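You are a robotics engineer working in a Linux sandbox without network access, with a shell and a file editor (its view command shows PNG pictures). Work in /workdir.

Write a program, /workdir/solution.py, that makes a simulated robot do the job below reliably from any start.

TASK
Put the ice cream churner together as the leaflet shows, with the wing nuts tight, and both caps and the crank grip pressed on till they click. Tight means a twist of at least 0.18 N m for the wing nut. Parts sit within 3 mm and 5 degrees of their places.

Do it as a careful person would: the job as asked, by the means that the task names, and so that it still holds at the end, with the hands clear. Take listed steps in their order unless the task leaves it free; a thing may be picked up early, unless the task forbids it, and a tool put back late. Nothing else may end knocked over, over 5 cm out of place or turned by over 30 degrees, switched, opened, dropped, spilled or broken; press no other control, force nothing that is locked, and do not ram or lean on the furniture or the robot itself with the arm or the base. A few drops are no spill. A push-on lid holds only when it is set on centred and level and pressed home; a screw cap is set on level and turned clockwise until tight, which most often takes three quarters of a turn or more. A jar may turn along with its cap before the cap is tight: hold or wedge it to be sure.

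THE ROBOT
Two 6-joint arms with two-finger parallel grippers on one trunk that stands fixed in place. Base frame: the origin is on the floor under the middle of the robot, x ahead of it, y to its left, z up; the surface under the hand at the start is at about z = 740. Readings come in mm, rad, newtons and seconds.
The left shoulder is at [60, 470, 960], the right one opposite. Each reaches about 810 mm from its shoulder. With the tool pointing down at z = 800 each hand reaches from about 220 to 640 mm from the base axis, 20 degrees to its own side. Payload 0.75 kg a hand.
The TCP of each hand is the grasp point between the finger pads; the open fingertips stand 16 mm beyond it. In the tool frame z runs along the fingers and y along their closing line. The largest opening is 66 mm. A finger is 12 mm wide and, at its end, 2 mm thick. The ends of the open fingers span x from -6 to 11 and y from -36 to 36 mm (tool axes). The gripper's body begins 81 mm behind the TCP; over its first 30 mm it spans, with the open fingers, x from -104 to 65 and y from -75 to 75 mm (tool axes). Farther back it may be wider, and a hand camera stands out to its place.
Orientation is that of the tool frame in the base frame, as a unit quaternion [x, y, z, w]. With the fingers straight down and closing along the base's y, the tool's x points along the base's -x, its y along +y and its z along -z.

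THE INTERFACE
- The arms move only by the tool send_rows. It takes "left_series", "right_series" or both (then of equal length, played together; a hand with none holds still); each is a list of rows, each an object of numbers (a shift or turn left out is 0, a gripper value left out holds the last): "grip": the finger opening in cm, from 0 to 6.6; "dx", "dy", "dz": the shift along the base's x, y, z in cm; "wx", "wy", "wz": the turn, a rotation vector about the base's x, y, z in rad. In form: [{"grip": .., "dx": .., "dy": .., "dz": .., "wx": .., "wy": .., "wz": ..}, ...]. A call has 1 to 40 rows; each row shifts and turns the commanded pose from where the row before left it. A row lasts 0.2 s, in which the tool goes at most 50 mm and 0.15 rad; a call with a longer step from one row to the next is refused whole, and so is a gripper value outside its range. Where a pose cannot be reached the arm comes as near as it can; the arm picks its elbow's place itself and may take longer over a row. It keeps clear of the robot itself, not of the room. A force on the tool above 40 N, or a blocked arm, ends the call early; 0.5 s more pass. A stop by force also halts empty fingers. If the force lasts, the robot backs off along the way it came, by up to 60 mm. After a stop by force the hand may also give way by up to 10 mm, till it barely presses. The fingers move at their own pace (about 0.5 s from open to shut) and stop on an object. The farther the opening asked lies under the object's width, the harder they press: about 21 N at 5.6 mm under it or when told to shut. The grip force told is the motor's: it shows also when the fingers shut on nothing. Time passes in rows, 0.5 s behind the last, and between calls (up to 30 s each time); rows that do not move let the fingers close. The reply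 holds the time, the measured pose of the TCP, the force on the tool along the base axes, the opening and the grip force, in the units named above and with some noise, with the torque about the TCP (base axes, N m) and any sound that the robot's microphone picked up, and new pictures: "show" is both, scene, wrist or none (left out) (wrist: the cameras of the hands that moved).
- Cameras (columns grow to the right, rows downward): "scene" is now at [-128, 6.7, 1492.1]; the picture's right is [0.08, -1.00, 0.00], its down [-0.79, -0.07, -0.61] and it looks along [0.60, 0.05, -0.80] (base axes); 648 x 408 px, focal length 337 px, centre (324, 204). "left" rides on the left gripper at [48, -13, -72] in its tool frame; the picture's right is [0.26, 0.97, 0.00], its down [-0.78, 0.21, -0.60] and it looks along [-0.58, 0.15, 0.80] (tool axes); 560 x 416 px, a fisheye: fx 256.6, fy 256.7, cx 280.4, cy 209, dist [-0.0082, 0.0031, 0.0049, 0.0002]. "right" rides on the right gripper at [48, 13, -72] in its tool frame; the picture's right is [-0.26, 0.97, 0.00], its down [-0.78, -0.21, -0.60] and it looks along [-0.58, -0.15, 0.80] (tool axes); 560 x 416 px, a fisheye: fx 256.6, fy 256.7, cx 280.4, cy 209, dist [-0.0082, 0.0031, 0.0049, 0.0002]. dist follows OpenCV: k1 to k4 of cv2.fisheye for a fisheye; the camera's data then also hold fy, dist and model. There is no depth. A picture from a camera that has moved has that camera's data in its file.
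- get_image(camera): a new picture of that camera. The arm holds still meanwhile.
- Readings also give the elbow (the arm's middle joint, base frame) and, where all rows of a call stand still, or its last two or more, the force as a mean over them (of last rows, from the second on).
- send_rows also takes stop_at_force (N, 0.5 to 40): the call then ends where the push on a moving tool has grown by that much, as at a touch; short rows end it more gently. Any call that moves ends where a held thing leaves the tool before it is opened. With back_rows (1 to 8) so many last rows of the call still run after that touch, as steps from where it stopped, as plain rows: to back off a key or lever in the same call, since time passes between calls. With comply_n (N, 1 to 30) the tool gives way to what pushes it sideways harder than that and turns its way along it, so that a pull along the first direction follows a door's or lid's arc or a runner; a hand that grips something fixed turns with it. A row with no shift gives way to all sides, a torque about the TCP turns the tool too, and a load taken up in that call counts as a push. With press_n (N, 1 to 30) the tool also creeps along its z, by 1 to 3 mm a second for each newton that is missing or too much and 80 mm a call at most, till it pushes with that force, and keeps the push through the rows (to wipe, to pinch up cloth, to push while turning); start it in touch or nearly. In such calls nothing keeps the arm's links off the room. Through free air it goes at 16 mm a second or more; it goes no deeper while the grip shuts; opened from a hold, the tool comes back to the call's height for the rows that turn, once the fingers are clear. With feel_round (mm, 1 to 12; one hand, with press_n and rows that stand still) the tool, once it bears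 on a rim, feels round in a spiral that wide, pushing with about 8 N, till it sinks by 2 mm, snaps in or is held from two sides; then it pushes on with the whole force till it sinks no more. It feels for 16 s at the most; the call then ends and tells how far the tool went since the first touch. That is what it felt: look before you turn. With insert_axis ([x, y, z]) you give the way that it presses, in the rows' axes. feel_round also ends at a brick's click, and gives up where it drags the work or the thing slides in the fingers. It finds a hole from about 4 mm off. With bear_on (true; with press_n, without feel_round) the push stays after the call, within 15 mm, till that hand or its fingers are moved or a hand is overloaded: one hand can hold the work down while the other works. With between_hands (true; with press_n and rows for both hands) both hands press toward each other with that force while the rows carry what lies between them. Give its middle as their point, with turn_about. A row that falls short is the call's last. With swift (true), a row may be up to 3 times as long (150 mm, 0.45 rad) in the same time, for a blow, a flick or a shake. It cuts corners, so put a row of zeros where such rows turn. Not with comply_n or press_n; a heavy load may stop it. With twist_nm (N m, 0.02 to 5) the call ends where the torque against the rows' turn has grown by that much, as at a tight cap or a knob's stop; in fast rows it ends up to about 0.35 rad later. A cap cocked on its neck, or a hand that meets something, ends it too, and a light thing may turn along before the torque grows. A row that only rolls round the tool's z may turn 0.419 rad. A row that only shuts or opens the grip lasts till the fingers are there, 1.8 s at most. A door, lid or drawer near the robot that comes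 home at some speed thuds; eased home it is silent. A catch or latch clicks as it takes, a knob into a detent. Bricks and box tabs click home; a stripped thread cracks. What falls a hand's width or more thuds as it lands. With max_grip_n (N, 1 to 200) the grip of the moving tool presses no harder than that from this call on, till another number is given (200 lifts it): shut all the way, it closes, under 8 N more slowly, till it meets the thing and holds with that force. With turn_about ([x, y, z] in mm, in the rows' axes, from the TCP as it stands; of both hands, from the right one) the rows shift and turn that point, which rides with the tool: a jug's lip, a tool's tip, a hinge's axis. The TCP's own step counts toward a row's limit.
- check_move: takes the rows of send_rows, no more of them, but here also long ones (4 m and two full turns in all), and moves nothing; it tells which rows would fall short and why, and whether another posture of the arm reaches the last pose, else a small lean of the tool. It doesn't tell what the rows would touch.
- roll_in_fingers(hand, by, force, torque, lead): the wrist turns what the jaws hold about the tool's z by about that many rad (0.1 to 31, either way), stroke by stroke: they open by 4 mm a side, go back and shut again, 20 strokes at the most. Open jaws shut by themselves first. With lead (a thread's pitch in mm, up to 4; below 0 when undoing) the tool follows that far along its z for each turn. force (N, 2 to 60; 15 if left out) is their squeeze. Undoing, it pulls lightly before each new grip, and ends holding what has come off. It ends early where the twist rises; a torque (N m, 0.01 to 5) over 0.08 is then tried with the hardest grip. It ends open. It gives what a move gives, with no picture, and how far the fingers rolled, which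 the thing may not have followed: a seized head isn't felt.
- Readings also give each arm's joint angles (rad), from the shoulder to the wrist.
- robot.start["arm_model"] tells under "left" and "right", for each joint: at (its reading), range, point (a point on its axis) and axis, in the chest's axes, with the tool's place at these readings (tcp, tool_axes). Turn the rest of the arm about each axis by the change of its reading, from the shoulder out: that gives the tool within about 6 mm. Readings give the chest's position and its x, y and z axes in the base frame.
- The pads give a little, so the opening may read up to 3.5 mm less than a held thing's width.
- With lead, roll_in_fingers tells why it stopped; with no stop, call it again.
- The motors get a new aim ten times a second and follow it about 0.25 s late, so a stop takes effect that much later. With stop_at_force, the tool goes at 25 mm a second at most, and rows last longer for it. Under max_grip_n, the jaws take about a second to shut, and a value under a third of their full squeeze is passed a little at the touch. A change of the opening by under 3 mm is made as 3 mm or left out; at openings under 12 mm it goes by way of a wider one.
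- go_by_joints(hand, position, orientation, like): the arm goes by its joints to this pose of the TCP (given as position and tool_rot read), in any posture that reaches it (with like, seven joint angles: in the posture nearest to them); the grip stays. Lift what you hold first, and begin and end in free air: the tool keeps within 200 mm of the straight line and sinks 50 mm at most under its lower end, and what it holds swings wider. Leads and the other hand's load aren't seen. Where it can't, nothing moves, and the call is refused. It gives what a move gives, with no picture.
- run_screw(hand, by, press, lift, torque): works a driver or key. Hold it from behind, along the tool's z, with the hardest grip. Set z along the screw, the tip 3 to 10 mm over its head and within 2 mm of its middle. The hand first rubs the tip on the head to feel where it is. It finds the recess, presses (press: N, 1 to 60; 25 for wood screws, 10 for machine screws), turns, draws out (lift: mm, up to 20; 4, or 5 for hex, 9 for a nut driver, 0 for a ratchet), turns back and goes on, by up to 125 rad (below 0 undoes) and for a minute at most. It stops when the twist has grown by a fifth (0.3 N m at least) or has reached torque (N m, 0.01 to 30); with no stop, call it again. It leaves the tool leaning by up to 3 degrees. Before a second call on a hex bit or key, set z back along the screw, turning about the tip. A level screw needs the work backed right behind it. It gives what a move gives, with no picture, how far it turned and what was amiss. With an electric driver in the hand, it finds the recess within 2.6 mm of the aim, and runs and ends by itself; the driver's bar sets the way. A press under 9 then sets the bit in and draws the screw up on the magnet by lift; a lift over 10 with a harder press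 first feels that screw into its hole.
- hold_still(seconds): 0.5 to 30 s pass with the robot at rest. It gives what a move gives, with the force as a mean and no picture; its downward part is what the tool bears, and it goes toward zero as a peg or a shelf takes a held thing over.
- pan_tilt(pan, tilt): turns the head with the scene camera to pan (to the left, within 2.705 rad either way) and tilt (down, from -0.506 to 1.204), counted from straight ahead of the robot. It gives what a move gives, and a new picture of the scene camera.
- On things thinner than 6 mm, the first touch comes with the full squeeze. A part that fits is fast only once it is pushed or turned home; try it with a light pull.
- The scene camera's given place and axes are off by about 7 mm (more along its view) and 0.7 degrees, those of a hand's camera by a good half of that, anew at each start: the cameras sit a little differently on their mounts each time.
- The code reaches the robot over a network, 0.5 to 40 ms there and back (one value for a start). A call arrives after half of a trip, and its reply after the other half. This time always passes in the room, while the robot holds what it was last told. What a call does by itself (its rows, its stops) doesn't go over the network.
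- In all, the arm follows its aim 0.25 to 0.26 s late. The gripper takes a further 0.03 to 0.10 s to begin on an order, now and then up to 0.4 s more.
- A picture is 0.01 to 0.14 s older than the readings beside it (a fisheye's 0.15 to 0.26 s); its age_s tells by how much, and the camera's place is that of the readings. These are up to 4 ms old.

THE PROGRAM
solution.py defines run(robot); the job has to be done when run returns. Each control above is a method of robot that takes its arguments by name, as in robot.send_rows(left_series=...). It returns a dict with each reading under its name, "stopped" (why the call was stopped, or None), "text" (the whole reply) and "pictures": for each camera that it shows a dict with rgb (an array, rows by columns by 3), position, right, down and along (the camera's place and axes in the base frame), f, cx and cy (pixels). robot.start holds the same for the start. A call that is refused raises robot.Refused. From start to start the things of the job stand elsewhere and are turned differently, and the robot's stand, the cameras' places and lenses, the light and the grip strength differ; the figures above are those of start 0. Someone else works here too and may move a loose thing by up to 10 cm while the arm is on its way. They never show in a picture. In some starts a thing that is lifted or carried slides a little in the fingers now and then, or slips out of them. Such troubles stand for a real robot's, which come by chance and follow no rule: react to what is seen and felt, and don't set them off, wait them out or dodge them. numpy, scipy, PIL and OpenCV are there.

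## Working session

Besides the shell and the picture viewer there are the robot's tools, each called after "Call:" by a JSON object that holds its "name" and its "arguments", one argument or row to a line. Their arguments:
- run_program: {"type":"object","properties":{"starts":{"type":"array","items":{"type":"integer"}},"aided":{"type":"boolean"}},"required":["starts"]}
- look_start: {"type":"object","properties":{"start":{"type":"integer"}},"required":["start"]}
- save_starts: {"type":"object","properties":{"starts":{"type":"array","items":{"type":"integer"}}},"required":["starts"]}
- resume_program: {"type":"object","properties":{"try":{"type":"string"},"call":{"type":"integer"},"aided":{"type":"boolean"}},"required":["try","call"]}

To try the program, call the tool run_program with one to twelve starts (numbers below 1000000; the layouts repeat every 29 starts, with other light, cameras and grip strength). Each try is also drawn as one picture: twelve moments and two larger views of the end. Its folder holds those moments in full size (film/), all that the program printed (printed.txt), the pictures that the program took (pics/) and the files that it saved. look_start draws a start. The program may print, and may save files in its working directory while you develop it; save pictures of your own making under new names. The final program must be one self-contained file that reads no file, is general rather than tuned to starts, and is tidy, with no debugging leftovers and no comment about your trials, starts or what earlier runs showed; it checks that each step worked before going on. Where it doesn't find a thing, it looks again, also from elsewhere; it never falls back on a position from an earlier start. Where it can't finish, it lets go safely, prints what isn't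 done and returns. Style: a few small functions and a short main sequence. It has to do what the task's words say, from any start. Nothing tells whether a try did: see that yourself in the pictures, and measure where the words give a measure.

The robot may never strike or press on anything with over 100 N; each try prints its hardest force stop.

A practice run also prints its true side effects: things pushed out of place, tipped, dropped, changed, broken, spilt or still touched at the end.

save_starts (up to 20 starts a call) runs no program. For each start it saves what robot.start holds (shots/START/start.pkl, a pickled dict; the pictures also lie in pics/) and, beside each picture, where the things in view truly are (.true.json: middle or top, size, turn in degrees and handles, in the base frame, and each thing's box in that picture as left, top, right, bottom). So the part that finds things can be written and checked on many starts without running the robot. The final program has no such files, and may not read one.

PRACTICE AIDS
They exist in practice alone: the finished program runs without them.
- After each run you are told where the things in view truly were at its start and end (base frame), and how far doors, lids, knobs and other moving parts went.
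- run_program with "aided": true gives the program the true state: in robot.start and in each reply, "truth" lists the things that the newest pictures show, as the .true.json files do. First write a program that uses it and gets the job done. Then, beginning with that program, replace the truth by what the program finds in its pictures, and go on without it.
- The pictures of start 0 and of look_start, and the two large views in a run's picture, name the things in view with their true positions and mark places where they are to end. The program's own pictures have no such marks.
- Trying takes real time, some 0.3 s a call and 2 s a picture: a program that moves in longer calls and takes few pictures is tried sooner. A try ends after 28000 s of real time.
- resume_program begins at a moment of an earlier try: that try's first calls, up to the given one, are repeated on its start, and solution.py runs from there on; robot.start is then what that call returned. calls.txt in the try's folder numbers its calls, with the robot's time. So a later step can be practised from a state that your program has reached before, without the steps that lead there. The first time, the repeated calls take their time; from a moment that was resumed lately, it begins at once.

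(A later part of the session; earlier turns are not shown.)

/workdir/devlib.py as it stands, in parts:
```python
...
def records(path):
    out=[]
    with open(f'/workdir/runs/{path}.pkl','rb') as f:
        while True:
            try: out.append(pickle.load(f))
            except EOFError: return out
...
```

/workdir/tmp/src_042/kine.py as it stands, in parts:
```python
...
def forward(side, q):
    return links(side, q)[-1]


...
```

```bash
cd /workdir && for s in 37 39 41; do echo "=== $s"; grep -n -B14 "held up" runs/042_start$s/printed.txt | cut -c1-170 | head -60; done
```

```text
=== 37
98-  see 259 pack 0.68 [ 0.57 -1.08 -1.52 -0.   -0.07  0.34]
99-  shut 21.4 21 [ 0.37 -0.38  1.33] 29.5
100-  hold 266 0.69 [-2.97  0.23  2.02  0.57  1.89  0.48] 21.4
101-  hold 269 0.77 [-1.53  0.49 -0.98  0.33  0.92 -0.01] 21.4
102-  hold 271 0.74 [ 0.56 -0.46  0.43 -0.29 -0.31  0.05] 21.4
103-  churner 0.53 [-0.14  0.07 -0.18  0.    0.02 -0.16] 1
104-  see 271 tub 0.63 [ 0.22 -0.05 -0.42  0.    0.04  0.16]
105-  hold 275 0.73 [ 3.62 -1.46  2.51 -1.02 -2.19  0.19] 21.4
106-  over 82 [ 4.45 -0.94 83.47 -0.77 -2.35  0.15]
107-  hold 279 0.76 [-1.87  0.95 -1.21  0.58  1.12 -0.01] 21.4
108-  over 82 [-2.32  1.14 79.12  0.74  1.4  -0.3 ]
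109-  sink 69.0 [ 0.73 -0.01 64.87  0.39  0.03 -0.17] [5.3, -11.3, -0.6]
110-  hold 285 0.74 [ 2.52 -2.69  2.09 -1.97 -1.49  0.34] 21.4
111-  over 61 [ 5.55 -1.45 60.92 -1.86 -1.73  0.9 ]
112:Trying again: the hand is held up. @ 287
--
137-  churner 0.48 [-0.2   0.49 -0.14  0.01  0.02 -0.23] 2
138-  see 377 pack 0.78 [ 0.2  -0.32  0.31  0.03  0.06  0.4 ]
139-STATE 377 real 1086 s cpu 122 s rss 407
140-carry 377 pack left 3.05 [615.18 404.81 789.5 ]
141-  see 380 pack 0.6 [ 1.86 -0.42 -0.4   0.07 -0.02 -0.19]
142-  shut 21.4 21 [-0.54  0.64  0.95] 29.8
143-  hold 390 0.66 [-1.04  0.48  0.79  0.6  -0.52  1.44] 21.4
144-  hold 392 0.71 [-0.01 -0.03 -0.07  0.08  0.13 -0.08] 21.4
145-  hold 394 0.72 [-0.03  0.08  0.09  0.04 -0.01  0.01] 21.4
146-  churner 0.49 [ 0.38 -0.26  0.04  0.01  0.02 -0.13] 1
147-  see 394 tub 0.61 [-0.36  0.31  0.67  0.02  0.05  0.14]
148-  hold 400 0.72 [-0.15  0.07 -0.05  0.01  0.07  0.06] 21.4
149-  over 82 [ 0.   -0.62 81.62  0.04  0.09  0.05]
150-  sink 69.0 [-0.46  1.34 70.11  0.41  0.23  0.1 ] [0.0, 0.2, -1.8]
151:Trying again: the hand is held up. @ 404
=== 39
86-carry 209 pack left 0.59 [362.53 371.78 789.41]
87-  see 212 pack 0.66 [-0.01  0.27 -0.69  0.01 -0.07  0.78]
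88-  shut 21.5 21 [-0.04 -0.17 -0.61] 22.9
89-  hold 219 0.67 [-3.51  0.44  1.94  0.19  1.92 -0.08] 21.5
90-  hold 222 0.7 [-1.63  0.24 -0.64  0.09  0.95  0.14] 21.5
91-  hold 224 0.63 [-0.05 -1.49 -0.14 -0.9   0.03  0.  ] 21.5
92-  hold 226 0.67 [ 1.44  1.65  1.05  0.95 -0.87  0.15] 21.5
93-  churner 0.58 [-0.77  1.23 -0.15 -0.01  0.02  0.6 ] 1
94-  see 226 tub 0.57 [-0.22  0.07 -0.22 -0.05  0.02  0.12]
95-  hold 232 0.69 [-0.19 -0.66 -0.23 -0.37  0.18 -0.07] 21.5
96-  over 82 [ 0.42 -0.41 79.86 -0.21  0.12 -0.39]
97-  sink 69.0 [ 0.8   0.85 69.94  0.05  0.11  0.  ] [-1.6, 6.3, -2.6]
98-  hold 238 0.67 [ 3.13 -0.87  2.03 -0.69 -1.99  0.18] 21.5
99-  over 61 [ 5.48 -0.27 63.27 -0.68 -2.26  0.12]
100:Trying again: the hand is held up. @ 240
--
104-carry 289 pack left 0.62 [367.39 372.75 789.5 ]
105-  see 292 pack 0.64 [ 0.56 -1.37 -0.78  0.01 -0.11  0.45]
106-  shut 21.5 21 [-0.05 -0.36  0.08] 23.1
107-  hold 299 0.71 [-4.99  0.21  2.4   0.29  2.52  0.23] 21.5
108-  hold 302 0.7 [-0.63  0.21 -0.15  0.08  0.34  0.12] 21.5
109-  hold 304 0.7 [-0.79 -0.29 -0.37 -0.07  0.51 -0.1 ] 21.5
110-  hold 306 0.68 [-0.29  0.51 -0.16  0.24  0.17  0.11] 21.5
111-  churner 0.58 [-0.54  0.49 -0.21 -0.01  0.02 -0.02] 1
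112-  see 306 tub 0.56 [-0.11 -0.08 -0.33 -0.05  0.03  0.03]
113-  hold 312 0.68 [-0.53 -0.4  -0.42 -0.22  0.36 -0.03] 21.5
114-  over 82 [ 0.53  0.11 82.07 -0.18  0.35  0.34]
115-  sink 69.0 [ 0.48  1.   71.72  0.15  0.1  -0.24] [-5.6, 11.5, -3.7]
116-  hold 318 0.67 [ 3.78 -2.14  2.61 -1.39 -2.43 -0.07] 21.5
117-  over 61 [ 5.13 -1.18 65.   -1.64 -2.39 -0.06]
118:Trying again: the hand is held up. @ 320
--
134-  over 82 [ 3.11 -0.49 84.38 -0.26 -1.59 -0.12]
135-  sink 69.0 [ 3.05 -1.76 77.98 -0.78 -0.11  0.42] [-2.4, 5.3, 2.0]
136-  hold 399 0.68 [-2.84  0.12 -1.62  0.23  1.72 -0.25] 21.5
137-  over 82 [-3.01  0.56 79.27  0.4   1.69 -0.29]
138-  hold 401 0.68 [-2.82  0.53 -1.58  0.37  1.71 -0.02] 21.5
139-  over 82 [-2.52  0.71 79.36  0.34  1.69 -0.28]
140-  sink 69.0 [ 0.15 -3.22 76.62 -0.61 -0.01  0.26] [-0.3, 0.1, 1.1]
141-  hold 407 0.65 [-0.91  3.59 -0.56  2.41  0.56 -0.14] 21.5
142-  over 82 [-2.16  4.57 79.93  2.69  0.56 -0.  ]
143-  hold 409 0.68 [-0.03  0.05  0.12 -0.04 -0.    0.14] 21.5
144-  over 82 [-0.45 -0.24 82.49 -0.04  0.08 -0.07]
145-  sink 69.0 [ 0.58 -0.35 70.92 -0.19 -0.15 -0.01] [-2.1, 4.8, -2.9]
146-  hold 415 0.67 [ 3.47 -2.63  2.32 -1.59 -2.24 -0.23] 21.5
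147-  over 61 [ 5.59 -1.51 63.56 -1.61 -2.42 -0.12]
148:Trying again: the hand is held up. @ 417
=== 41
78-STATE 163 real 541 s cpu 86 s rss 378
79-carry 163 pack left 2.99 [625.92 405.31 789.5 ]
80-  see 166 pack 0.56 [ 0.26  1.29 -0.67  0.05  0.06 -0.02]
81-  shut 21.4 21 [ 0.53 -0.4   0.98] 32.1
82-  hold 174 0.59 [-0.32 -0.73  0.76  0.65  0.38  1.09] 21.4
83-  hold 176 0.62 [-2.5  -0.63 -5.08 -0.42  1.52 -1.  ] 21.4
84-  hold 178 0.65 [ 0.16  0.06  0.04  0.07 -0.19 -0.02] 21.4
85-  churner 0.51 [-0.7   1.75  0.36  0.   -0.02  0.57] 1
86-  see 178 tub 0.54 [-0.24  0.14  1.27  0.01 -0.05  0.06]
87-  hold 184 0.67 [-0.16  0.05  0.1   0.02  0.04 -0.02] 21.4
88-  over 82 [ 0.07 -2.33 83.25 -0.35 -0.04 -0.22]
89-  hold 186 0.66 [ 0.13 -0.    0.1  -0.   -0.13 -0.02] 21.4
90-  over 82 [ 0.37 -0.4  81.74 -0.2  -0.12 -0.15]
91-  sink 69.0 [-0.88  1.53 69.03  0.39  0.13 -0.14] [-1.3, 10.2, -3.7]
92:Trying again: the hand is held up. @ 190
```

```bash
cd /workdir && for s in 39 41; do echo "=== $s"; awk '/carry .* grip/{p=1} p' runs/042_start$s/printed.txt | grep -v "churner\|STATE" | cut -c1-150 | head -150; done
```

```text
=== 39
carry 1099 grip right 1.58 [ 331.06 -344.18  749.5 ]
  see 1103 grip 0.72 [ 1.17  0.19 -0.74  0.    0.01 -0.28]
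  shut 18.0 19 [0.05 0.52 0.21] 23.0
  hold 1111 0.76 [ 0.21  0.27  0.02 -1.57  2.36  0.27] 18.0
  hold 1113 0.78 [-0.36  0.17 -0.03  0.52  0.34  0.68] 18.0
  hold 1115 0.86 [ 0.07 -0.01 -0.02 -0.36 -0.11 -0.21] 18.0
  hold 1117 0.91 [-0.02  0.04  0.01  0.25  0.   -0.33] 18.0
  see 1117 large gear 0.7 [ 0.13 -0.46  1.04  0.07  0.08 -0.2 ]
  hold 1121 0.87 [ 0.02  0.06 -0.   -0.14 -0.1  -0.19] 18.0
  over 24 [-0.13 -0.62 22.94 -0.3   0.02 -0.01]
  sink 11.0 [-0.52  0.72 13.04  0.17  0.22 -0.01] [-0.1, 0.2, -0.8]
  HEARD 1124  snap
  press 14 [-0.95  0.21 -0.69 -0.25  0.22  0.03]  snap None
  see 1128 grip 0.75 [-0.22  0.71  0.02  0.02 -0.    0.  ]
carry 1128 black cap right 0.36 [ 560.91 -263.48  748.  ]
  see 1131 black cap 0.65 [ 0.94  0.68 -0.04  0.   -0.02  0.  ]
  shut 17.0 17.6 [0.06 0.57 0.98] 22.7
  hold 1139 0.8 [-0.18  0.03 -0.22  0.12 -0.32 -0.25] 17.0
  hold 1141 0.57 [-0.25 -0.2   0.11 -0.09  0.62 -0.05] 17.0
  hold 1143 0.73 [ 0.31  0.19  0.07  0.46 -0.81 -0.02] 17.0
  hold 1145 0.69 [-0.21  0.27 -0.3   0.31  0.63 -0.2 ] 17.0
  see 1145 bridge 0.71 [-0.07  0.42 -0.27  0.37 -0.45  0.48]
  hold 1148 0.66 [ 0.31 -0.42  0.47 -0.34 -0.52 -0.25] 17.0
  over 12 [ 0.78 -0.72 10.84 -0.54 -0.49 -0.23]
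  sink 1.0 [ 0.3   0.06  1.59 -0.24  0.34 -0.05] [0.1, -0.4, 0.1]
  press 14 [ 0.53 -0.17  1.57 -0.27  0.22  0.02]  None
  press 20 [ 0.64 -0.08  1.46 -0.22  0.2  -0.05]  None
  press 26 [ 0.74 -0.63 -1.1  -0.5   0.24 -0.04]  None
  press 32 [ 0.92 -0.79 -5.43 -0.52  0.23 -0.02]  None
  press 36 [ 0.95 -0.72 -5.41 -0.31  0.21 -0.04]  None
Trying again: the black cap does not click. @ 1155
stock [('rest', 0.61), ('white cap', 0.51), ('black cap', 0.59)]
carry 1200 black cap right 0.36 [ 556.9  -260.03  748.  ]
  see 1203 black cap 0.64 [ 1.32  0.29 -0.05  0.   -0.03  0.  ]
  shut 17.0 17.6 [-0.16 -0.14  0.87] 22.6
  hold 1210 0.74 [ 0.17 -0.82  0.19  0.   -0.41 -0.35] 17.0
  hold 1212 0.66 [-0.02 -0.02  0.14  0.35 -0.15  0.03] 17.0
  hold 1214 0.71 [ 0.01  0.03 -0.04  0.06  0.3  -0.25] 17.0
  hold 1216 0.7 [-0.13  0.42 -0.5   0.14  0.1  -0.4 ] 17.0
  see 1216 bridge 0.64 [ 0.01 -0.12  0.54 -0.06  0.08  0.09]
  hold 1221 0.69 [ 0.14 -0.4   0.42 -0.31 -0.26 -0.06] 17.0
  over 12 [-0.41 -0.48 11.57 -0.52 -0.27 -0.16]
  sink 1.0 [-0.38 -0.38  1.33 -0.25  0.04 -0.1 ] [-0.8, 0.3, -1.3]
  press 14 [ 0.03 -0.58  0.9  -0.31  0.01 -0.11]  None
  press 20 [ 0.45 -0.19  0.75 -0.17 -0.02 -0.15]  None
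  press 26 [ 0.31 -0.71 -1.89 -0.4   0.12 -0.16]  None
  press 32 [ 0.45 -1.26 -6.42 -0.48  0.27 -0.01]  None
  press 36 [ 0.67 -1.16 -6.54 -0.39  0.03 -0.01]  None
Trying again: the black cap does not click. @ 1228
stock [('rest', 0.71), ('white cap', 0.59), ('black cap', 0.65)]
carry 1274 black cap right 0.36 [ 559.87 -257.84  748.  ]
  see 1277 black cap 0.66 [ 0.45  1.06  0.09  0.   -0.03  0.  ]
  shut 17.0 17.6 [ 0.55 -0.37  1.18] 23.0
  hold 1285 0.74 [ 0.51 -0.46 -0.14 -0.36 -0.12 -0.2 ] 17.0
  hold 1287 0.49 [-0.31 -0.27  0.23 -0.32  1.1   4.73] 17.0
  hold 1289 0.71 [ 0.28  0.22  0.04  0.91 -0.82  0.15] 17.0
  hold 1291 0.68 [-0.09  0.2  -0.18  0.39  0.41  0.02] 17.0
  see 1291 bridge 0.69 [ 0.13 -0.09 -0.17 -0.   -0.01 -0.12]
  hold 1295 0.69 [ 0.13 -0.45  0.52 -0.23  0.03  0.21] 17.0
  over 12 [ 0.59 -0.47 12.13 -0.25  0.14  0.13]
  sink 1.0 [ 0.49  0.12  1.51 -0.05  0.13 -0.25] [2.6, 5.3, 2.3]
  press 14 [ 0.49 -0.26  1.49 -0.07  0.08  0.03]  None
  press 20 [ 0.55  0.06  1.3  -0.02  0.03 -0.03]  None
  press 26 [ 0.53 -1.   -1.44 -0.25  0.09 -0.01]  None
  HEARD 1301  snap
  press 32 [ 0.11 -0.86 -6.63 -0.57  0.15  0.02]  snap None
  see 1305 black cap 0.62 [-0.02  0.16 -0.47  0.01 -0.01  0.  ]
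carry 1305 white cap right 0.3 [ 453.05 -303.97  748.  ]
  see 1309 white cap 0.67 [ 0.54 -0.11  0.59 -0.04  0.    0.  ]
  shut 14.0 15 [0.42 0.66 0.03] 23.0
  hold 1317 0.7 [ 0.77  0.76  0.45 -0.23  0.36 -0.01] 14.0
  hold 1320 0.63 [-0.16 -0.12  0.14 -0.17  0.58 -0.02] 14.0
  hold 1322 0.66 [ 0.88  0.82 -2.1  -1.05  0.92  0.13] 14.0
  hold 1324 0.52 [-0.56 -0.63  1.6   0.84 -0.97  0.22] 14.0
  see 1324 bridge 0.6 [ 0.23 -0.2  -0.55 -0.21  0.22 -0.06]
  hold 1327 0.59 [ 0.45  0.6  -1.24 -0.07  1.05 -0.2 ] 14.0
  over 13 [ 0.28  0.28  9.76  0.04  1.21 -0.01]
  hold 1329 0.57 [-0.38 -0.22  0.71  0.52 -0.2  -0.01] 14.0
  over 13 [-0.25 -0.21 13.6   0.77 -0.14  0.02]
  sink 1.0 [ 0.19 -0.04  3.3   0.2   0.13 -0.49] [-2.0, -2.4, 0.9]
  press 14 [-0.44 -0.43  3.51  0.13  0.23 -0.18]  None
  press 20 [-0.54 -0.95  3.47 -0.08  0.31 -0.17]  None
  HEARD 1334  snap
  press 26 [-0.77 -0.72 -0.51 -0.24  0.53 -0.09]  snap None
  see 1338 white cap 0.57 [ 0.39  0.62  1.22  0.04 -0.03  0.  ]
=== 41
carry 828 grip right 1.71 [ 421.22 -285.54  749.5 ]
  see 831 grip 0.58 [-1.07 -0.75 -0.57  0.    0.01  1.21]
Trying again: the grip lies otherwise than thought. @ 831
carry 831 grip right 2.37 [ 420.08 -285.82  748.92]
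  see 835 grip 0.7 [ 0.12 -0.08 -0.09  0.   -0.   -0.26]
  shut 17.8 19 [1.04 0.54 0.95] 31.9
  hold 846 0.7 [-0.5   0.81 -0.11 -0.2  -0.62  0.35] 17.8
  hold 849 0.68 [ 0.52  0.06  0.01 -0.86 -1.17  0.38] 17.8
  hold 851 0.79 [-0.51 -0.32 -0.05  0.56  1.04 -0.27] 17.8
  hold 853 0.8 [-0.15  0.32  0.08  0.12  0.05 -0.33] 17.8
  see 853 large gear 0.61 [ 0.08 -0.34  1.11  0.12  0.04 -0.03]
  hold 857 0.79 [-0.15  0.22  0.04  0.45  0.27 -0.36] 17.8
  over 24 [ 0.2  -0.17 22.97  0.74  0.17 -0.2 ]
  sink 11.0 [-0.68 -0.52  9.57 -0.33  0.25  0.14] [-4.3, -4.3, -2.5]
  HEARD 860  snap
  press 14 [-0.15  0.78 -1.11 -0.16 -0.46  0.16]  snap None
  see 864 grip 0.66 [-0.43  0.63  0.03  0.03  0.07 -0.  ]
carry 864 black cap right 0.78 [ 244.32 -170.78  748.  ]
  see 868 black cap 0.7 [-0.76 -0.41  0.45 -0.    0.02 -0.  ]
  shut 16.7 17.6 [0.68 0.8  0.14] 31.6
  hold 877 0.7 [-1.47 -0.36 -0.93 -4.4   6.24 -0.05] 16.7
  hold 879 0.71 [-0.36 -0.51  0.85 -2.02  0.96 -0.11] 16.7
  hold 881 0.71 [ 0.05 -0.65 -0.86 -2.71 -0.2  -0.15] 16.7
  hold 883 0.72 [-0.54  0.58 -0.36  2.51  2.48  0.14] 16.7
  see 883 bridge 0.64 [-0.68 -0.2   0.01  0.07  0.04  0.33]
  hold 888 0.69 [ 0.19 -0.14  0.13 -0.57 -0.8  -0.07] 16.7
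  over 12 [-0.22 -0.72 10.89 -0.72 -0.69  0.01]
  sink 1.0 [-1.53 -0.02  4.96  0.01  0.1  -0.01] [-3.3, -3.1, 2.0]
  push [-1.52 -1.22  1.19 -0.48  0.43 -0.07]
  press 14 [-1.41 -0.92  0.59 -0.29  0.42 -0.04]  None
  press 20 [-1.29 -1.    0.67 -0.32  0.36  0.13]  None
  press 26 [-1.16 -0.85  0.29 -0.32  0.33  0.01]  None
  press 32 [-0.72 -0.51 -0.41 -0.27  0.21 -0.04]  None
  press 36 [-0.48 -1.02 -2.91 -0.46  0.34 -0.09]  None
Trying again: the black cap does not click. @ 896
stock [('black cap', 0.55), ('rest', 0.65), ('white cap', 0.47)]
carry 943 black cap right 0.78 [ 243.91 -170.75  748.  ]
  see 946 black cap 0.71 [-0.85 -0.55  0.43 -0.    0.02 -0.  ]
  shut 16.7 17.6 [0.21 0.22 0.78] 31.9
  hold 953 0.71 [-0.17 -0.86 -0.75 -5.8   3.6  -0.49] 16.7
  hold 955 0.72 [-1.31  1.46  0.94  4.55  3.85  0.46] 16.8
  hold 957 0.73 [-0.49  0.3  -0.98  1.06  2.25  0.29] 16.8
  hold 959 0.76 [-0.09 -0.08 -0.33 -0.29  0.35  0.18] 16.8
  see 959 bridge 0.63 [-0.07  0.17  0.04 -0.05  0.12  0.11]
  hold 964 0.73 [ 0.05 -0.51 -0.01 -1.85 -0.43  0.05] 16.8
  over 12 [ 0.56 -1.43 10.83 -2.17 -0.52  0.19]
  hold 967 0.73 [-0.13  0.07  0.18  0.14  0.62  0.08] 16.8
  over 12 [ 0.12 -0.18 11.76  0.08  0.77  0.09]
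  sink 1.0 [-1.09  0.65  6.01  0.17  0.38  0.  ] [-2.7, -3.4, 1.4]
  push [-1.66 -1.02  2.19 -0.62  0.31  0.07]
  press 14 [-1.39 -0.64  1.3  -0.41  0.42 -0.08]  None
  press 20 [-1.11 -0.31  0.91 -0.33  0.45 -0.06]  None
  press 26 [-0.76 -0.17  0.31 -0.29  0.27 -0.11]  None
  press 32 [-0.64 -0.92 -1.18 -0.47  0.23  0.02]  None
  press 36 [ 0.02 -1.1  -3.86 -0.47  0.05 -0.22]  None
Trying again: the black cap does not click. @ 975
stock [('black cap', 0.49), ('rest', 0.52), ('white cap', 0.55)]
carry 1022 black cap right 0.78 [ 243.67 -167.68  748.  ]
  see 1025 black cap 0.83 [-0.18 -0.18  0.3  -0.02  0.02  0.  ]
  shut 16.8 17.6 [0.32 0.31 0.15] 32.0
  hold 1033 0.72 [-1.19  0.21 -0.51 -2.19  7.76 -0.05] 16.8
  hold 1035 0.7 [-0.32 -0.48  0.83 -2.11  0.74 -0.22] 16.8
  hold 1037 0.71 [-0.24 -0.04 -0.65  0.06  0.97  0.24] 16.8
  hold 1039 0.71 [-0.09 -0.12 -0.72 -0.49  0.7  -0.04] 16.8
  see 1039 bridge 0.65 [-0.17  0.44  0.1  -0.01  0.06  0.29]
  hold 1044 0.68 [ 0.17 -0.25  0.66 -0.89 -0.89 -0.11] 16.8
  over 12 [-0.42 -2.34  8.59 -1.48 -0.62 -0.11]
  hold 1047 0.67 [ 0.14  0.   -0.09 -0.04 -0.56  0.05] 16.8
  over 12 [ 0.63 -0.16 11.94 -0.09 -0.66  0.05]
  sink 1.0 [-1.12  0.7   4.95  0.27  0.35  0.22] [-2.9, -4.0, 3.5]
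  push [-1.19 -0.08  1.35 -0.34  0.28  0.21]
  press 14 [-1.19 -0.    1.05 -0.19  0.24 -0.01]  None
  press 20 [-1.16  0.06  0.98 -0.06  0.3   0.02]  None
  press 26 [-0.97 -0.45  0.56 -0.11  0.28  0.07]  None
  HEARD 1054  snap
  press 32 [-1.23 -0.85 -1.52 -0.35  0.29  0.03]  snap None
  see 1058 black cap 0.67 [-0.02  0.13  0.65  0.   -0.    0.  ]
carry 1058 white cap right 1.21 [ 196.34 -369.15  748.  ]
  see 1061 white cap 0.51 [-1.39  0.24  0.2  -0.    0.   -0.  ]
  shut 13.8 15 [0.22 0.64 0.56] 31.8
  hold 1069 0.65 [ 0.59  0.41  0.91 -0.58  0.16  0.2 ] 13.8
  hold 1072 0.71 [ 0.18  0.12 -1.2   0.29  0.38  0.2 ] 13.8
  hold 1074 0.7 [-0.04 -0.03  0.12 -0.28 -0.03 -0.06] 13.8
  hold 1076 0.7 [ 2.1   1.67 -0.87  5.67 -7.25  0.38] 13.8
  see 1076 bridge 0.62 [ 0.5  -0.3   0.23  0.25 -0.11  0.37]
  hold 1080 0.75 [ 0.04  0.09 -1.29  0.5   0.09  0.15] 13.8
  over 13 [ 0.11 -0.23 11.39  0.42  0.25 -0.07]
  sink 1.0 [ 1.81 -0.39  1.98  0.19 -0.23 -0.33] [-1.7, -1.3, 0.1]
  press 14 [ 1.53 -0.06  0.51  0.11 -0.04 -0.21]  None
  press 20 [ 1.08 -0.46 -0.72  0.12  0.14 -0.45]  None
  press 26 [ 0.86 -0.4  -1.08  0.23  0.22 -0.4 ]  None
  press 32 [ 0.17 -0.3  -2.36  0.43  0.45 -0.58]  None
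  press 36 [-0.08 -0.6  -4.4   0.16  0.36 -0.32]  None
Trying again: the white cap does not click. @ 1087
stock [('rest', 0.66), ('white cap', 0.47)]
carry 1133 white cap right 1.2 [ 201.15 -367.5   748.  ]
  see 1136 white cap 0.46 [-0.91 -0.89  0.14 -0.    0.02  0.  ]
  shut 13.9 15 [0.88 0.01 1.08] 32.3
  hold 1143 0.71 [ 0.1   0.05  1.28  0.19  0.44 -0.03] 13.9
  hold 1145 0.7 [-0.55 -0.22 -1.8  -1.37  0.84  0.05] 13.9
  hold 1147 0.67 [ 0.03  0.08  1.23  0.96  0.44 -0.2 ] 13.9
  hold 1149 0.74 [-2.26  1.39 -2.79  4.31  6.77  0.15] 13.9
  see 1149 bridge 0.57 [ 1.27 -0.15  0.2  -0.68  0.49  1.21]
  hold 1153 0.64 [-0.26 -0.38 -0.11 -1.41  0.82 -0.08] 13.9
  over 13 [-0.13 -0.78 11.89 -1.56  0.81 -0.21]
  sink 1.0 [-0.92  0.5   3.   -0.15 -0.04  0.16] [-2.8, -1.4, 0.9]
  press 14 [-1.43 -0.51  0.23 -0.2   0.33  0.03]  None
  press 20 [-1.79 -0.62 -1.47 -0.39  0.17  0.29]  None
  press 26 [-0.67 -0.31 -1.96 -0.25 -0.16  0.2 ]  None
  press 32 [-0.52 -0.87 -2.67 -0.31 -0.12  0.34]  None
  press 36 [-0.62 -1.61 -4.65 -0.44 -0.14  0.27]  None
Trying again: the white cap does not click. @ 1160
stock [('rest', 0.66), ('white cap', 0.51)]
carry 1206 white cap right 1.2 [ 200.61 -365.56  748.  ]
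  see 1209 white cap 0.51 [-0.95 -0.78  0.17  0.    0.02 -0.  ]
  shut 13.9 15 [ 0.48 -0.15  0.71] 31.6
  hold 1216 0.69 [ 0.52  0.2   1.44 -0.17  0.47 -0.13] 13.9
  hold 1218 0.68 [-0.49 -0.21 -1.38 -1.1   0.95 -0.11] 13.9
  hold 1220 0.75 [-0.03  0.02  0.61  0.17  0.27 -0.13] 13.9
  hold 1222 0.74 [-2.1   1.19 -2.27  3.84  6.55 -0.08] 13.9
  see 1222 bridge 0.58 [ 0.18 -0.04 -0.49  0.7  -0.54 -0.06]
  hold 1227 0.67 [ 0.24 -0.09 -0.02 -0.39 -0.97  0.42] 13.9
  over 13 [ 0.44  0.27 11.11 -0.63 -0.99  0.31]
  sink 1.0 [-0.75 -0.17  2.27 -0.31  0.05  0.18] [-1.5, -1.3, -0.9]
  press 14 [-0.71 -0.68  1.13 -0.31  0.29 -0.26]  None
  press 20 [-1.24 -0.51 -0.28 -0.44  0.2   0.04]  None
  press 26 [-0.96 -0.82 -0.58 -0.43  0.01  0.17]  None
  press 32 [-0.9  -1.22 -1.19 -0.47 -0.1   0.19]  None
  press 36 [-0.91 -1.43 -1.59 -0.53 -0.11  0.29]  None
Trying again: the white cap does not click. @ 1234
stock [('rest', 0.51), ('white cap', 0.52)]
carry 1280 white cap right 1.19 [ 202.12 -366.57  748.  ]
  see 1283 white cap 0.5 [-0.53  0.67  0.07  0.    0.   -0.  ]
  shut 13.9 15 [0.01 0.47 0.44] 31.9
  hold 1290 0.74 [-1.09 -0.77 -0.3  -4.25  3.11 -0.12] 13.9
  hold 1293 0.7 [-0.05 -0.03 -0.63 -0.05 -0.29  0.01] 13.9
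  hold 1295 0.68 [ 0.21  0.61  0.19  2.1  -0.66 -0.2 ] 13.9
  hold 1297 0.52 [ 0.18 -0.35 -0.74 -1.31 -1.04  0.82] 13.9
  see 1297 bridge 0.6 [ 0.77 -0.59 -0.07 -0.2   0.15  0.18]
  hold 1302 0.51 [ 2.53 -1.47  0.36 -5.38 -8.91  2.39] 13.9
  over 13 [ 2.28 -0.91 12.03 -5.43 -8.8   2.64]
  hold 1307 0.51 [ 0.56 -0.9  10.71  1.8  11.06  0.53] 13.9
  over 13 [ 0.58 -0.04 23.81  1.87 11.01  0.46]
  HEARD 1308  snap
  sink 1.0 [ 3.02 -0.19 11.66  0.6  -0.7  -0.19] [0.2, -0.1, 9.1]
  push [ 1.84 -1.85 11.46  0.04 -0.13 -0.21]
  hold 1314 0.63 [-1.69  1.51 -9.86  2.36 -0.28  1.14] 13.9
  over 13 [-0.66  0.99  3.1   2.1  -0.39  1.01]
  hold 1319 0.66 [ 0.13 -0.17 -0.89 -0.53 -0.96  0.08] 13.9
  over 13 [-2.32 -0.17 11.43 -0.82 -0.78  0.31]
```

```bash
cd /workdir && export OMP_NUM_THREADS=1 OPENBLAS_NUM_THREADS=1; grep -h HEARD runs/04[12]*/printed.txt | awk '{$1="";$2="";print}' | sort | uniq -c; PAD=22 SIZE=420 python3 v.py 042_start41 "white cap" 1069 1074 1076 1080 1147 1149 && cp tmp/a.png tmp/b.png; PAD=22 SIZE=420 python3 v.py 042_start41 "black cap" 877 879 881 883 888 953
```

```text
     15   snap
      1   thud
```

View /workdir/tmp/b.png

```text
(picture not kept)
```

View /workdir/tmp/a.png

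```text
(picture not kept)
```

```bash
cd /workdir; export OMP_NUM_THREADS=1 OPENBLAS_NUM_THREADS=1; cat > slips.py <<'EOF'
from devlib import *
from job import *
import glob
for p in sorted(glob.glob('runs/0[3-9]*_start*/sends.pkl')):
    run=p.split('/')[1]
    if int(run[:3])<int(sys.argv[1]): continue
    R=records(run+'/sends'); 
    for i,d in enumerate(R):
        if d['stopped'] and 'left the tool' in d['stopped']:
            j=i-1
            while j>0 and R[j]['held']: j-=1
            z0=forward(R[j]['side'],R[j]['q'])[:3,3]; T=forward(d['side'],d['q']); end=forward(d['side'],d['aims'][-1])
            print(run,d['n'],R[i-1]['held'] or '?','calls since grasp',i-j,'moved',T[:3,3]-z0,'goal',end[:3,3]-z0,'tilt %.0f'%np.degrees(np.arccos(-T[2,2])),'rows',len(d['aims']),'dt %.1f'%(d['t']-R[j]['t']),d['stopped'][:60],'|',d['text'].partition('heard:')[2][:20])
EOF
python3 slips.py 37; grep -n "" runs/042_start42/printed.txt | sed -n 85,125p | cut -c1-170
```

```text
85:STATE 275 real 874 s cpu 156 s rss 433
86:carry 275 pack left 6.65 [710.47 492.07 789.5 ]
87:  see 278 pack 0.57 [-1.9   1.2   0.41  0.06 -0.05  1.7 ]
88:  shut 22.4 21 [-1.07 -0.15 -2.69] 33.3
89:  hold 288 0.57 [-4.01  3.51  0.96  0.27 -1.02  6.02] 22.4
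90:  hold 291 0.55 [ 0.2   0.31 -0.15  0.03 -0.12  0.07] 22.1
91:  see 300 pack 0.53 [-0.24  0.02  0.4   0.06  0.01 -0.31]
92:STATE 300 real 942 s cpu 160 s rss 433
93:carry 300 pack right 1.05 [480.44  31.51 789.85]
94:  see 304 pack 0.55 [ 0.77 -0.63 -0.27 -0.04  0.01 -0.58]
95:  shut 21.6 21 [ 0.7  -0.17  0.31] 33.2
96:  hold 311 0.55 [-0.21  0.17  1.5   1.01  0.24  0.07] 21.6
97:  hold 313 0.66 [-0.16 -0.02 -0.06  0.01  0.24 -0.11] 21.6
98:  hold 315 0.68 [ 0.5  -0.13 -0.06 -0.1  -0.36  0.01] 21.6
99:  hold 317 0.66 [-0.3   0.03  0.03  0.03  0.2  -0.01] 21.6
100:  churner 0.53 [ 0.9  -0.61 -0.3   0.    0.01  0.2 ] 1
101:  see 317 tub 0.54 [ 0.37  0.15 -0.19  0.04 -0.03 -0.12]
102:  hold 322 0.67 [-0.3  -0.04  0.01 -0.    0.3  -0.05] 21.6
103:  over 82 [-0.14 -1.47 80.13 -0.26  0.42 -0.34]
104:  hold 324 0.62 [-1.    0.05  0.06  0.06  0.97 -0.01] 21.6
105:  over 82 [-1.6   0.52 80.54  0.08  1.04 -0.  ]
106:  sink 69.0 [ 1.13  0.23 69.02 -0.05  0.11  0.01] [2.3, 3.1, -1.6]
107:  hold 330 0.67 [ 1.27 -0.07  0.   -0.08 -1.28  0.01] 21.6
108:  over 61 [-0.04  0.44 60.8   0.01 -1.24  0.41]
109:  sink 48.0 [-0.8   0.85 48.23  0.02 -0.07 -0.02] [-2.8, -0.5, -2.8]
110:  sink 24.61 [ 2.18  1.36 26.34  0.08 -0.31 -0.02] [0.6, 2.9, -2.1]
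111:  sink 1.0 [ 0.56 -0.05  1.64 -0.09 -0.07  0.02] [-1.5, 1.0, -1.9]
112:  sink -0.5 [ 1.48 -0.13  1.43  0.24 -0.17 -0.24] [-0.9, -1.0, -0.4]
113:  hold 335 0.61 [-0.18  0.04 -0.01  0.02  0.14  0.03] 21.6
114:  home [ 1.3  -0.08  1.31  0.25 -0.01 -0.23]
115:  churner 0.47 [ 0.95  0.1   0.51  0.03 -0.02  0.65] 2
116:  see 339 pack 0.61 [ 0.91 -0.32  0.52 -0.02 -0.02 -0.61]
117:STATE 339 real 1030 s cpu 166 s rss 433
118:carry 339 pack left 7.71 [599.05 156.13 789.5 ]
119:  see 343 pack 0.57 [-0.27  0.4   0.43  0.07  0.03  0.55]
120:  shut 22.1 21 [0.67 0.64 0.9 ] 32.4
121:  hold 350 0.53 [-2.89 -0.35  0.79  0.89 -0.31  2.94] 22.1
122:  hold 353 0.63 [ 0.05 -0.26 -0.    0.08 -0.   -0.39] 22.1
123:  see 361 pack 0.62 [ 0.09  0.46  0.93 -0.03 -0.02 -0.06]
124:STATE 361 real 1083 s cpu 169 s rss 433
125:carry 361 pack right 1.04 [368.98  32.29 790.42]
```

```bash
cd /workdir && export OMP_NUM_THREADS=1 OPENBLAS_NUM_THREADS=1; ls runs/042_start42 | head -40; grep -n "Trying" runs/04[12]*/printed.txt | cut -c1-220; python3 - <<'EOF'
from devlib import *
for d in records('042_start42/sends'):
    if d['stopped']: print(d['n'],d['stopped'],'|',d['text'][:600])
EOF
```

```text
calls.txt
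film
film.png
m104.state
m145.state
m168.state
m183.state
m222.state
m275.state
m300.state
m339.state
m361.state
m39.state
m402.state
m423.state
m460.state
m497.state
m534.state
m571.state
m59.state
m608.state
m645.state
m667.state
m704.state
m741.state
m78.state
pics
printed.txt
sends.pkl
solution.py
views.pkl
runs/041_start32/printed.txt:7:Trying again: stopped in row 5 (left hand): the held thing left the tool; the commanded pose is now the measured one. @ 51
runs/041_start32/printed.txt:64:Trying again: stopped in row 5 (left hand): the held thing left the tool; the commanded pose is now the measured one. @ 204
runs/041_start32/printed.txt:167:Trying again: stopped in row 18 (left hand): the held thing left the tool; the commanded pose is now the measured one. @ 412
runs/041_start32/printed.txt:175:Trying again: the lid is not where it was. @ 456
runs/041_start32/printed.txt:208:Trying again: stopped in row 6 (right hand): the held thing left the tool; the commanded pose is now the measured one. @ 541
runs/041_start32/printed.txt:380:Trying again: the nut is not on its stud. @ 900
runs/041_start32/printed.txt:390:Trying again: the nut is not to be seen. @ 955
runs/041_start32/printed.txt:397:Trying again: the nut is not to be seen. @ 998
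runs/041_start32/printed.txt:404:Trying again: the nut is not to be seen. @ 1042
runs/041_start32/printed.txt:411:Trying again: the nut is not to be seen. @ 1085
runs/041_start32/printed.txt:418:Trying again: the nut is not to be seen. @ 1128
runs/041_start37/printed.txt:24:Trying again: the nut sits askew in the fingers. @ 95
runs/041_start37/printed.txt:31:Trying again: the nut sits askew in the fingers. @ 113
runs/041_start37/printed.txt:38:Trying again: the nut sits askew in the fingers. @ 131
runs/041_start37/printed.txt:45:Trying again: the nut sits askew in the fingers. @ 149
runs/041_start37/printed.txt:52:Trying again: the nut sits askew in the fingers. @ 168
runs/041_start37/printed.txt:59:Trying again: the nut sits askew in the fingers. @ 189
runs/041_start37/printed.txt:66:Trying again: the nut sits askew in the fingers. @ 207
runs/041_start37/printed.txt:73:Trying again: the nut sits askew in the fingers. @ 226
runs/041_start37/printed.txt:80:Trying again: the nut sits askew in the fingers. @ 244
runs/041_start37/printed.txt:87:Trying again: the nut sits askew in the fingers. @ 263
runs/041_start37/printed.txt:94:Trying again: the nut sits askew in the fingers. @ 281
runs/041_start39/printed.txt:281:Trying again: the nut sits askew in the fingers. @ 551
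runs/041_start39/printed.txt:287:Trying again: the nut sits askew in the fingers. @ 569
runs/041_start39/printed.txt:293:Trying again: the nut sits askew in the fingers. @ 587
runs/041_start39/printed.txt:300:Trying again: the nut is not seen in the fingers. @ 607
runs/041_start39/printed.txt:307:Trying again: the fingers missed the nut. @ 656
runs/041_start39/printed.txt:312:Trying again: the fingers missed the nut. @ 670
runs/041_start39/printed.txt:317:Trying again: the fingers missed the nut. @ 683
runs/041_start39/printed.txt:322:Trying again: the fingers missed the nut. @ 695
runs/041_start39/printed.txt:328:Trying again: the nut sits askew in the fingers. @ 708
runs/041_start39/printed.txt:334:Trying again: the nut sits askew in the fingers. @ 726
runs/041_start39/printed.txt:339:Trying again: the fingers missed the nut. @ 743
runs/041_start41/printed.txt:47:Trying again: stopped in row 4 (left hand): the held thing left the tool; the commanded pose is now the measured one. @ 194
runs/041_start41/printed.txt:78:Trying again: the pack is not to be seen. @ 248
runs/041_start41/printed.txt:95:Trying again: the pack is not to be seen. @ 291
runs/041_start41/printed.txt:112:Trying again: the pack is not to be seen. @ 334
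runs/041_start41/printed.txt:129:Trying again: the pack is not to be seen. @ 377
runs/041_start41/printed.txt:146:Trying again: the pack is not to be seen. @ 420
runs/041_start41/printed.txt:163:Trying again: the pack is not to be seen. @ 463
runs/041_start41/printed.txt:180:Trying again: the pack is not to be seen. @ 506
runs/041_start41/printed.txt:197:Trying again: the pack is not to be seen. @ 549
runs/041_start41/printed.txt:214:Trying again: the pack is not to be seen. @ 592
runs/041_start41/printed.txt:231:Trying again: the pack is not to be seen. @ 635
runs/042_start37/printed.txt:93:Trying again: the churner is not where it was. @ 211
runs/042_start37/printed.txt:112:Trying again: the hand is held up. @ 287
runs/042_start37/printed.txt:151:Trying again: the hand is held up. @ 404
runs/042_start37/printed.txt:281:Trying again: stopped in row 24 (right hand): the held thing left the tool; the commanded pose is now the measured one. @ 651
runs/042_start39/printed.txt:100:Trying again: the hand is held up. @ 240
runs/042_start39/printed.txt:118:Trying again: the hand is held up. @ 320
runs/042_start39/printed.txt:148:Trying again: the hand is held up. @ 417
runs/042_start39/printed.txt:523:Trying again: the black cap does not click. @ 1155
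runs/042_start39/printed.txt:544:Trying again: the black cap does not click. @ 1228
runs/042_start41/printed.txt:92:Trying again: the hand is held up. @ 190
runs/042_start41/printed.txt:164:Trying again: stopped in row 5 (left hand): the held thing left the tool; the commanded pose is now the measured one. @ 339
runs/042_start41/printed.txt:403:Trying again: the grip lies otherwise than thought. @ 831
runs/042_start41/printed.txt:440:Trying again: the black cap does not click. @ 896
runs/042_start41/printed.txt:464:Trying again: the black cap does not click. @ 975
runs/042_start41/printed.txt:508:Trying again: the white cap does not click. @ 1087
runs/042_start41/printed.txt:529:Trying again: the white cap does not click. @ 1160
runs/042_start41/printed.txt:550:Trying again: the white cap does not click. @ 1234
runs/042_start42/printed.txt:31:Trying again: the nut is not where it was. @ 108
runs/042_start42/printed.txt:80:Trying again: stopped in row 7 (left hand): the held thing left the tool; the commanded pose is now the measured one. @ 234
runs/042_start42/printed.txt:157:Trying again: there is no way to take the pack. @ 423
runs/042_start42/printed.txt:162:Trying again: there is no way to take the pack. @ 460
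runs/042_start42/printed.txt:167:Trying again: there is no way to take the pack. @ 497
runs/042_start42/printed.txt:172:Trying again: there is no way to take the pack. @ 534
runs/042_start42/printed.txt:177:Trying again: there is no way to take the pack. @ 571
runs/042_start42/printed.txt:182:Trying again: there is no way to take the pack. @ 608
runs/042_start42/printed.txt:196:Trying again: there is no way to take the pack. @ 667
runs/042_start42/printed.txt:201:Trying again: there is no way to take the pack. @ 704
runs/042_start42/printed.txt:206:Trying again: there is no way to take the pack. @ 741
runs/042_start43/printed.txt:225:Trying again: the bridge does not go home. @ 421
runs/042_start43/printed.txt:250:Trying again: stopped in row 5 (right hand): the held thing left the tool; the commanded pose is now the measured one. @ 473
runs/042_start56/printed.txt:208:Trying again: the nut sits askew in the fingers. @ 382
```

```bash
cd /workdir && export OMP_NUM_THREADS=1 OPENBLAS_NUM_THREADS=1; sed -n 72,84p runs/042_start42/printed.txt | cut -c1-200; python3 s.py 042_start42 226 236 | cut -c1-260; sed -n 228,238p runs/042_start42/calls.txt | cut -c1-200; python3 - <<'EOF'
from devlib import *
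from job import *
for run,n in (('041_start32',51),('041_start32',204),('041_start32',412),('041_start32',541),('042_start37',651),('042_start41',339),('042_start42',234),('042_start43',473)):
    R=records(run+'/sends'); i=max(k for k,d in enumerate(R) if d['n']<=n); 
    while not R[i]['stopped']: i-=1
    d=R[i]; j=i-1
    while j>0 and R[j]['held']: j-=1
    z0=forward(R[j]['side'],R[j]['q'])[:3,3]; T=forward(d['side'],d['q']); end=forward(d['side'],d['aims'][-1])
    print(run,d['n'],R[i-1]['held'] or '?','calls since grasp',i-j,'moved',T[:3,3]-z0,'goal',end[:3,3]-z0,'tilt %.0f'%np.degrees(np.arccos(-T[2,2])),'rows',len(d['aims']),'dt %.1f'%(d['t']-R[j]['t']),d['stopped'][:60],'|',d['text'].partition('heard:')[2][:20])
EOF
```

```text
  home [ 1.31  0.12  1.03  0.09 -0.48 -0.52]
  churner 0.45 [ 0.28 -0.46 -0.02  0.01  0.01  0.14] 2
  see 222 pack 0.5 [ 0.97 -0.38  0.83 -0.05 -0.05 -0.94]
STATE 222 real 737 s cpu 127 s rss 433
carry 222 pack left 6.08 [556.98 456.42 789.5 ]
  see 225 pack 0.59 [ 0.21  0.1  -0.79  0.12  0.03  0.22]
  shut 21.3 21 [-0.66 -0.12  0.49] 33.1
  hold 233 0.59 [-0.44 -0.17  0.31 -0.59  0.27 -0.25] 21.3
Trying again: stopped in row 7 (left hand): the held thing left the tool; the commanded pose is now the measured one. @ 234
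  churner 0.49 [-0.48  1.01  0.44 -0.02 -0.02 -0.2 ] 1
stock [('pack', 0.56), ('pack', 0.11), ('pack', 0.43), ('large gear', 0.57), ('lid', 0.6), ('bridge', 0.67), ('can', 0.52), ('dasher', 0.51), ('small gear', 0.67), ('rest', 0.69), ('grip', 0.64), ('wh
  found pack 0.59 [517.44 481.55 755.75] 1.57
  found black cap 0.47 [ 633.97 -123.62  748.  ] 0.0
226 l 2 t 649.5 aim [-0.03  0.56  1.33  0.06  1.23 -0.35] q [-0.03  0.58  1.33  0.06  1.24 -0.35] tcp [553.71 464.89 876.8 ] w [-1.5   0.9  -0.9  -0.07  0.08  0.03] None None
227 l 8 t 651.7 aim [-0.04  0.59  1.36  0.07  1.2  -0.36] q [-0.03  0.6   1.35  0.07  1.2  -0.35] tcp [554.5 466.1 864.1] w [-2.6   0.2   2.5  -0.04 -0.06 -0.08] None None
228 l 8 t 653.8 aim [-0.04  0.59  1.36  0.07  1.21 -0.36] q [-0.03  0.61  1.35  0.07  1.22 -0.35] tcp [552.6  466.91 861.09] w [-3.8   0.8   1.4  -0.05 -0.08 -0.09] None None
229 l 4 t 655.1 aim [-0.03  0.59  1.37  0.06  1.17 -0.35] q [-0.03  0.62  1.37  0.07  1.18 -0.35] tcp [553.07 466.71 850.11] w [-2.8  -0.2  -0.4   0.04 -0.06  0.11] None None
230 l 8 t 657.2 aim [-0.04  0.62  1.39  0.07  1.15 -0.36] q [-0.03  0.63  1.38  0.07  1.15 -0.36] tcp [551.41 466.32 838.5 ] w [-2.3  -0.1   2.7  -0.05  0.03 -0.04] None None
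231 l 2 t 658.4 aim [-0.04  0.62  1.39  0.07  1.15 -0.36] q [-0.03  0.63  1.38  0.06  1.15 -0.35] tcp [551.41 466.31 838.3 ] w [-2.1   1.    3.4  -0.01  0.05 -0.04] None None
232 l 5 t 659.9 aim [-0.03  0.57  1.35  0.06  1.21 -0.35] q [-0.03  0.6   1.36  0.06  1.21 -0.35] tcp [550.29 465.6  859.7 ] w [ 0.5   0.   -3.3   0.03 -0.02  0.06] pack None
233 l 1 t 660.7 aim [-0.03  0.57  1.35  0.06  1.21 -0.35] q [-0.03  0.6   1.36  0.06  1.21 -0.35] tcp [550.29 465.6  859.8 ] w [ 0.4  -0.2  -3.4   0.09 -0.03  0.09] pack None
235 l 2 t 664.4 aim [-0.05  0.49  1.35  0.06  1.33 -0.38] q [-0.05  0.49  1.35  0.06  1.33 -0.38] tcp [537.18 455.31 918.21] w [ 3.   -0.6   0.8   0.01  0.1   0.03] None None
236 l 5 t 666.0 aim [-0.06  0.44  1.3   0.06  1.4  -0.38] q [-0.06  0.46  1.29  0.06  1.4  -0.38] tcp [540.22 454.7  952.4 ] w [ 5.2  -0.3  -1.   -0.05  0.11  0.07] None None
228 653.8 s send_rows
229 655.1 s send_rows
230 657.2 s send_rows
231 658.4 s send_rows
232 659.9 s send_rows
233 660.7 s send_rows
234 663.3 s send_rows
235 664.4 s send_rows
236 666.0 s send_rows
237 667.3 s send_rows
238 668.1 s go_by_joints
041_start32 895 ? calls since grasp 1 moved [-5.52 -1.18  0.29] goal [-4.17 -5.34  7.63] tilt 1 rows 29 dt 1.4 stopped in row 4 (left hand): the torque grew by the amount  | 
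041_start32 895 ? calls since grasp 1 moved [-5.52 -1.18  0.29] goal [-4.17 -5.34  7.63] tilt 1 rows 29 dt 1.4 stopped in row 4 (left hand): the torque grew by the amount  | 
041_start32 895 ? calls since grasp 1 moved [-5.52 -1.18  0.29] goal [-4.17 -5.34  7.63] tilt 1 rows 29 dt 1.4 stopped in row 4 (left hand): the torque grew by the amount  | 
041_start32 895 ? calls since grasp 1 moved [-5.52 -1.18  0.29] goal [-4.17 -5.34  7.63] tilt 1 rows 29 dt 1.4 stopped in row 4 (left hand): the torque grew by the amount  | 
042_start37 1017 ? calls since grasp 1 moved [-0.02  0.01  0.09] goal [-2.01  0.61 -0.01] tilt 1 rows 21 dt 1.3 stopped in row 4 (left hand): the torque grew by the amount  | 
042_start41 758 ? calls since grasp 1 moved [ 0.11 -0.09  0.01] goal [-0.9  -1.9  -0.04] tilt 3 rows 21 dt 1.4 stopped in row 4 (left hand): the torque grew by the amount  | Traceback (most recent call last):
  File "<stdin>", line 5, in <module>
IndexError: list index out of range
```

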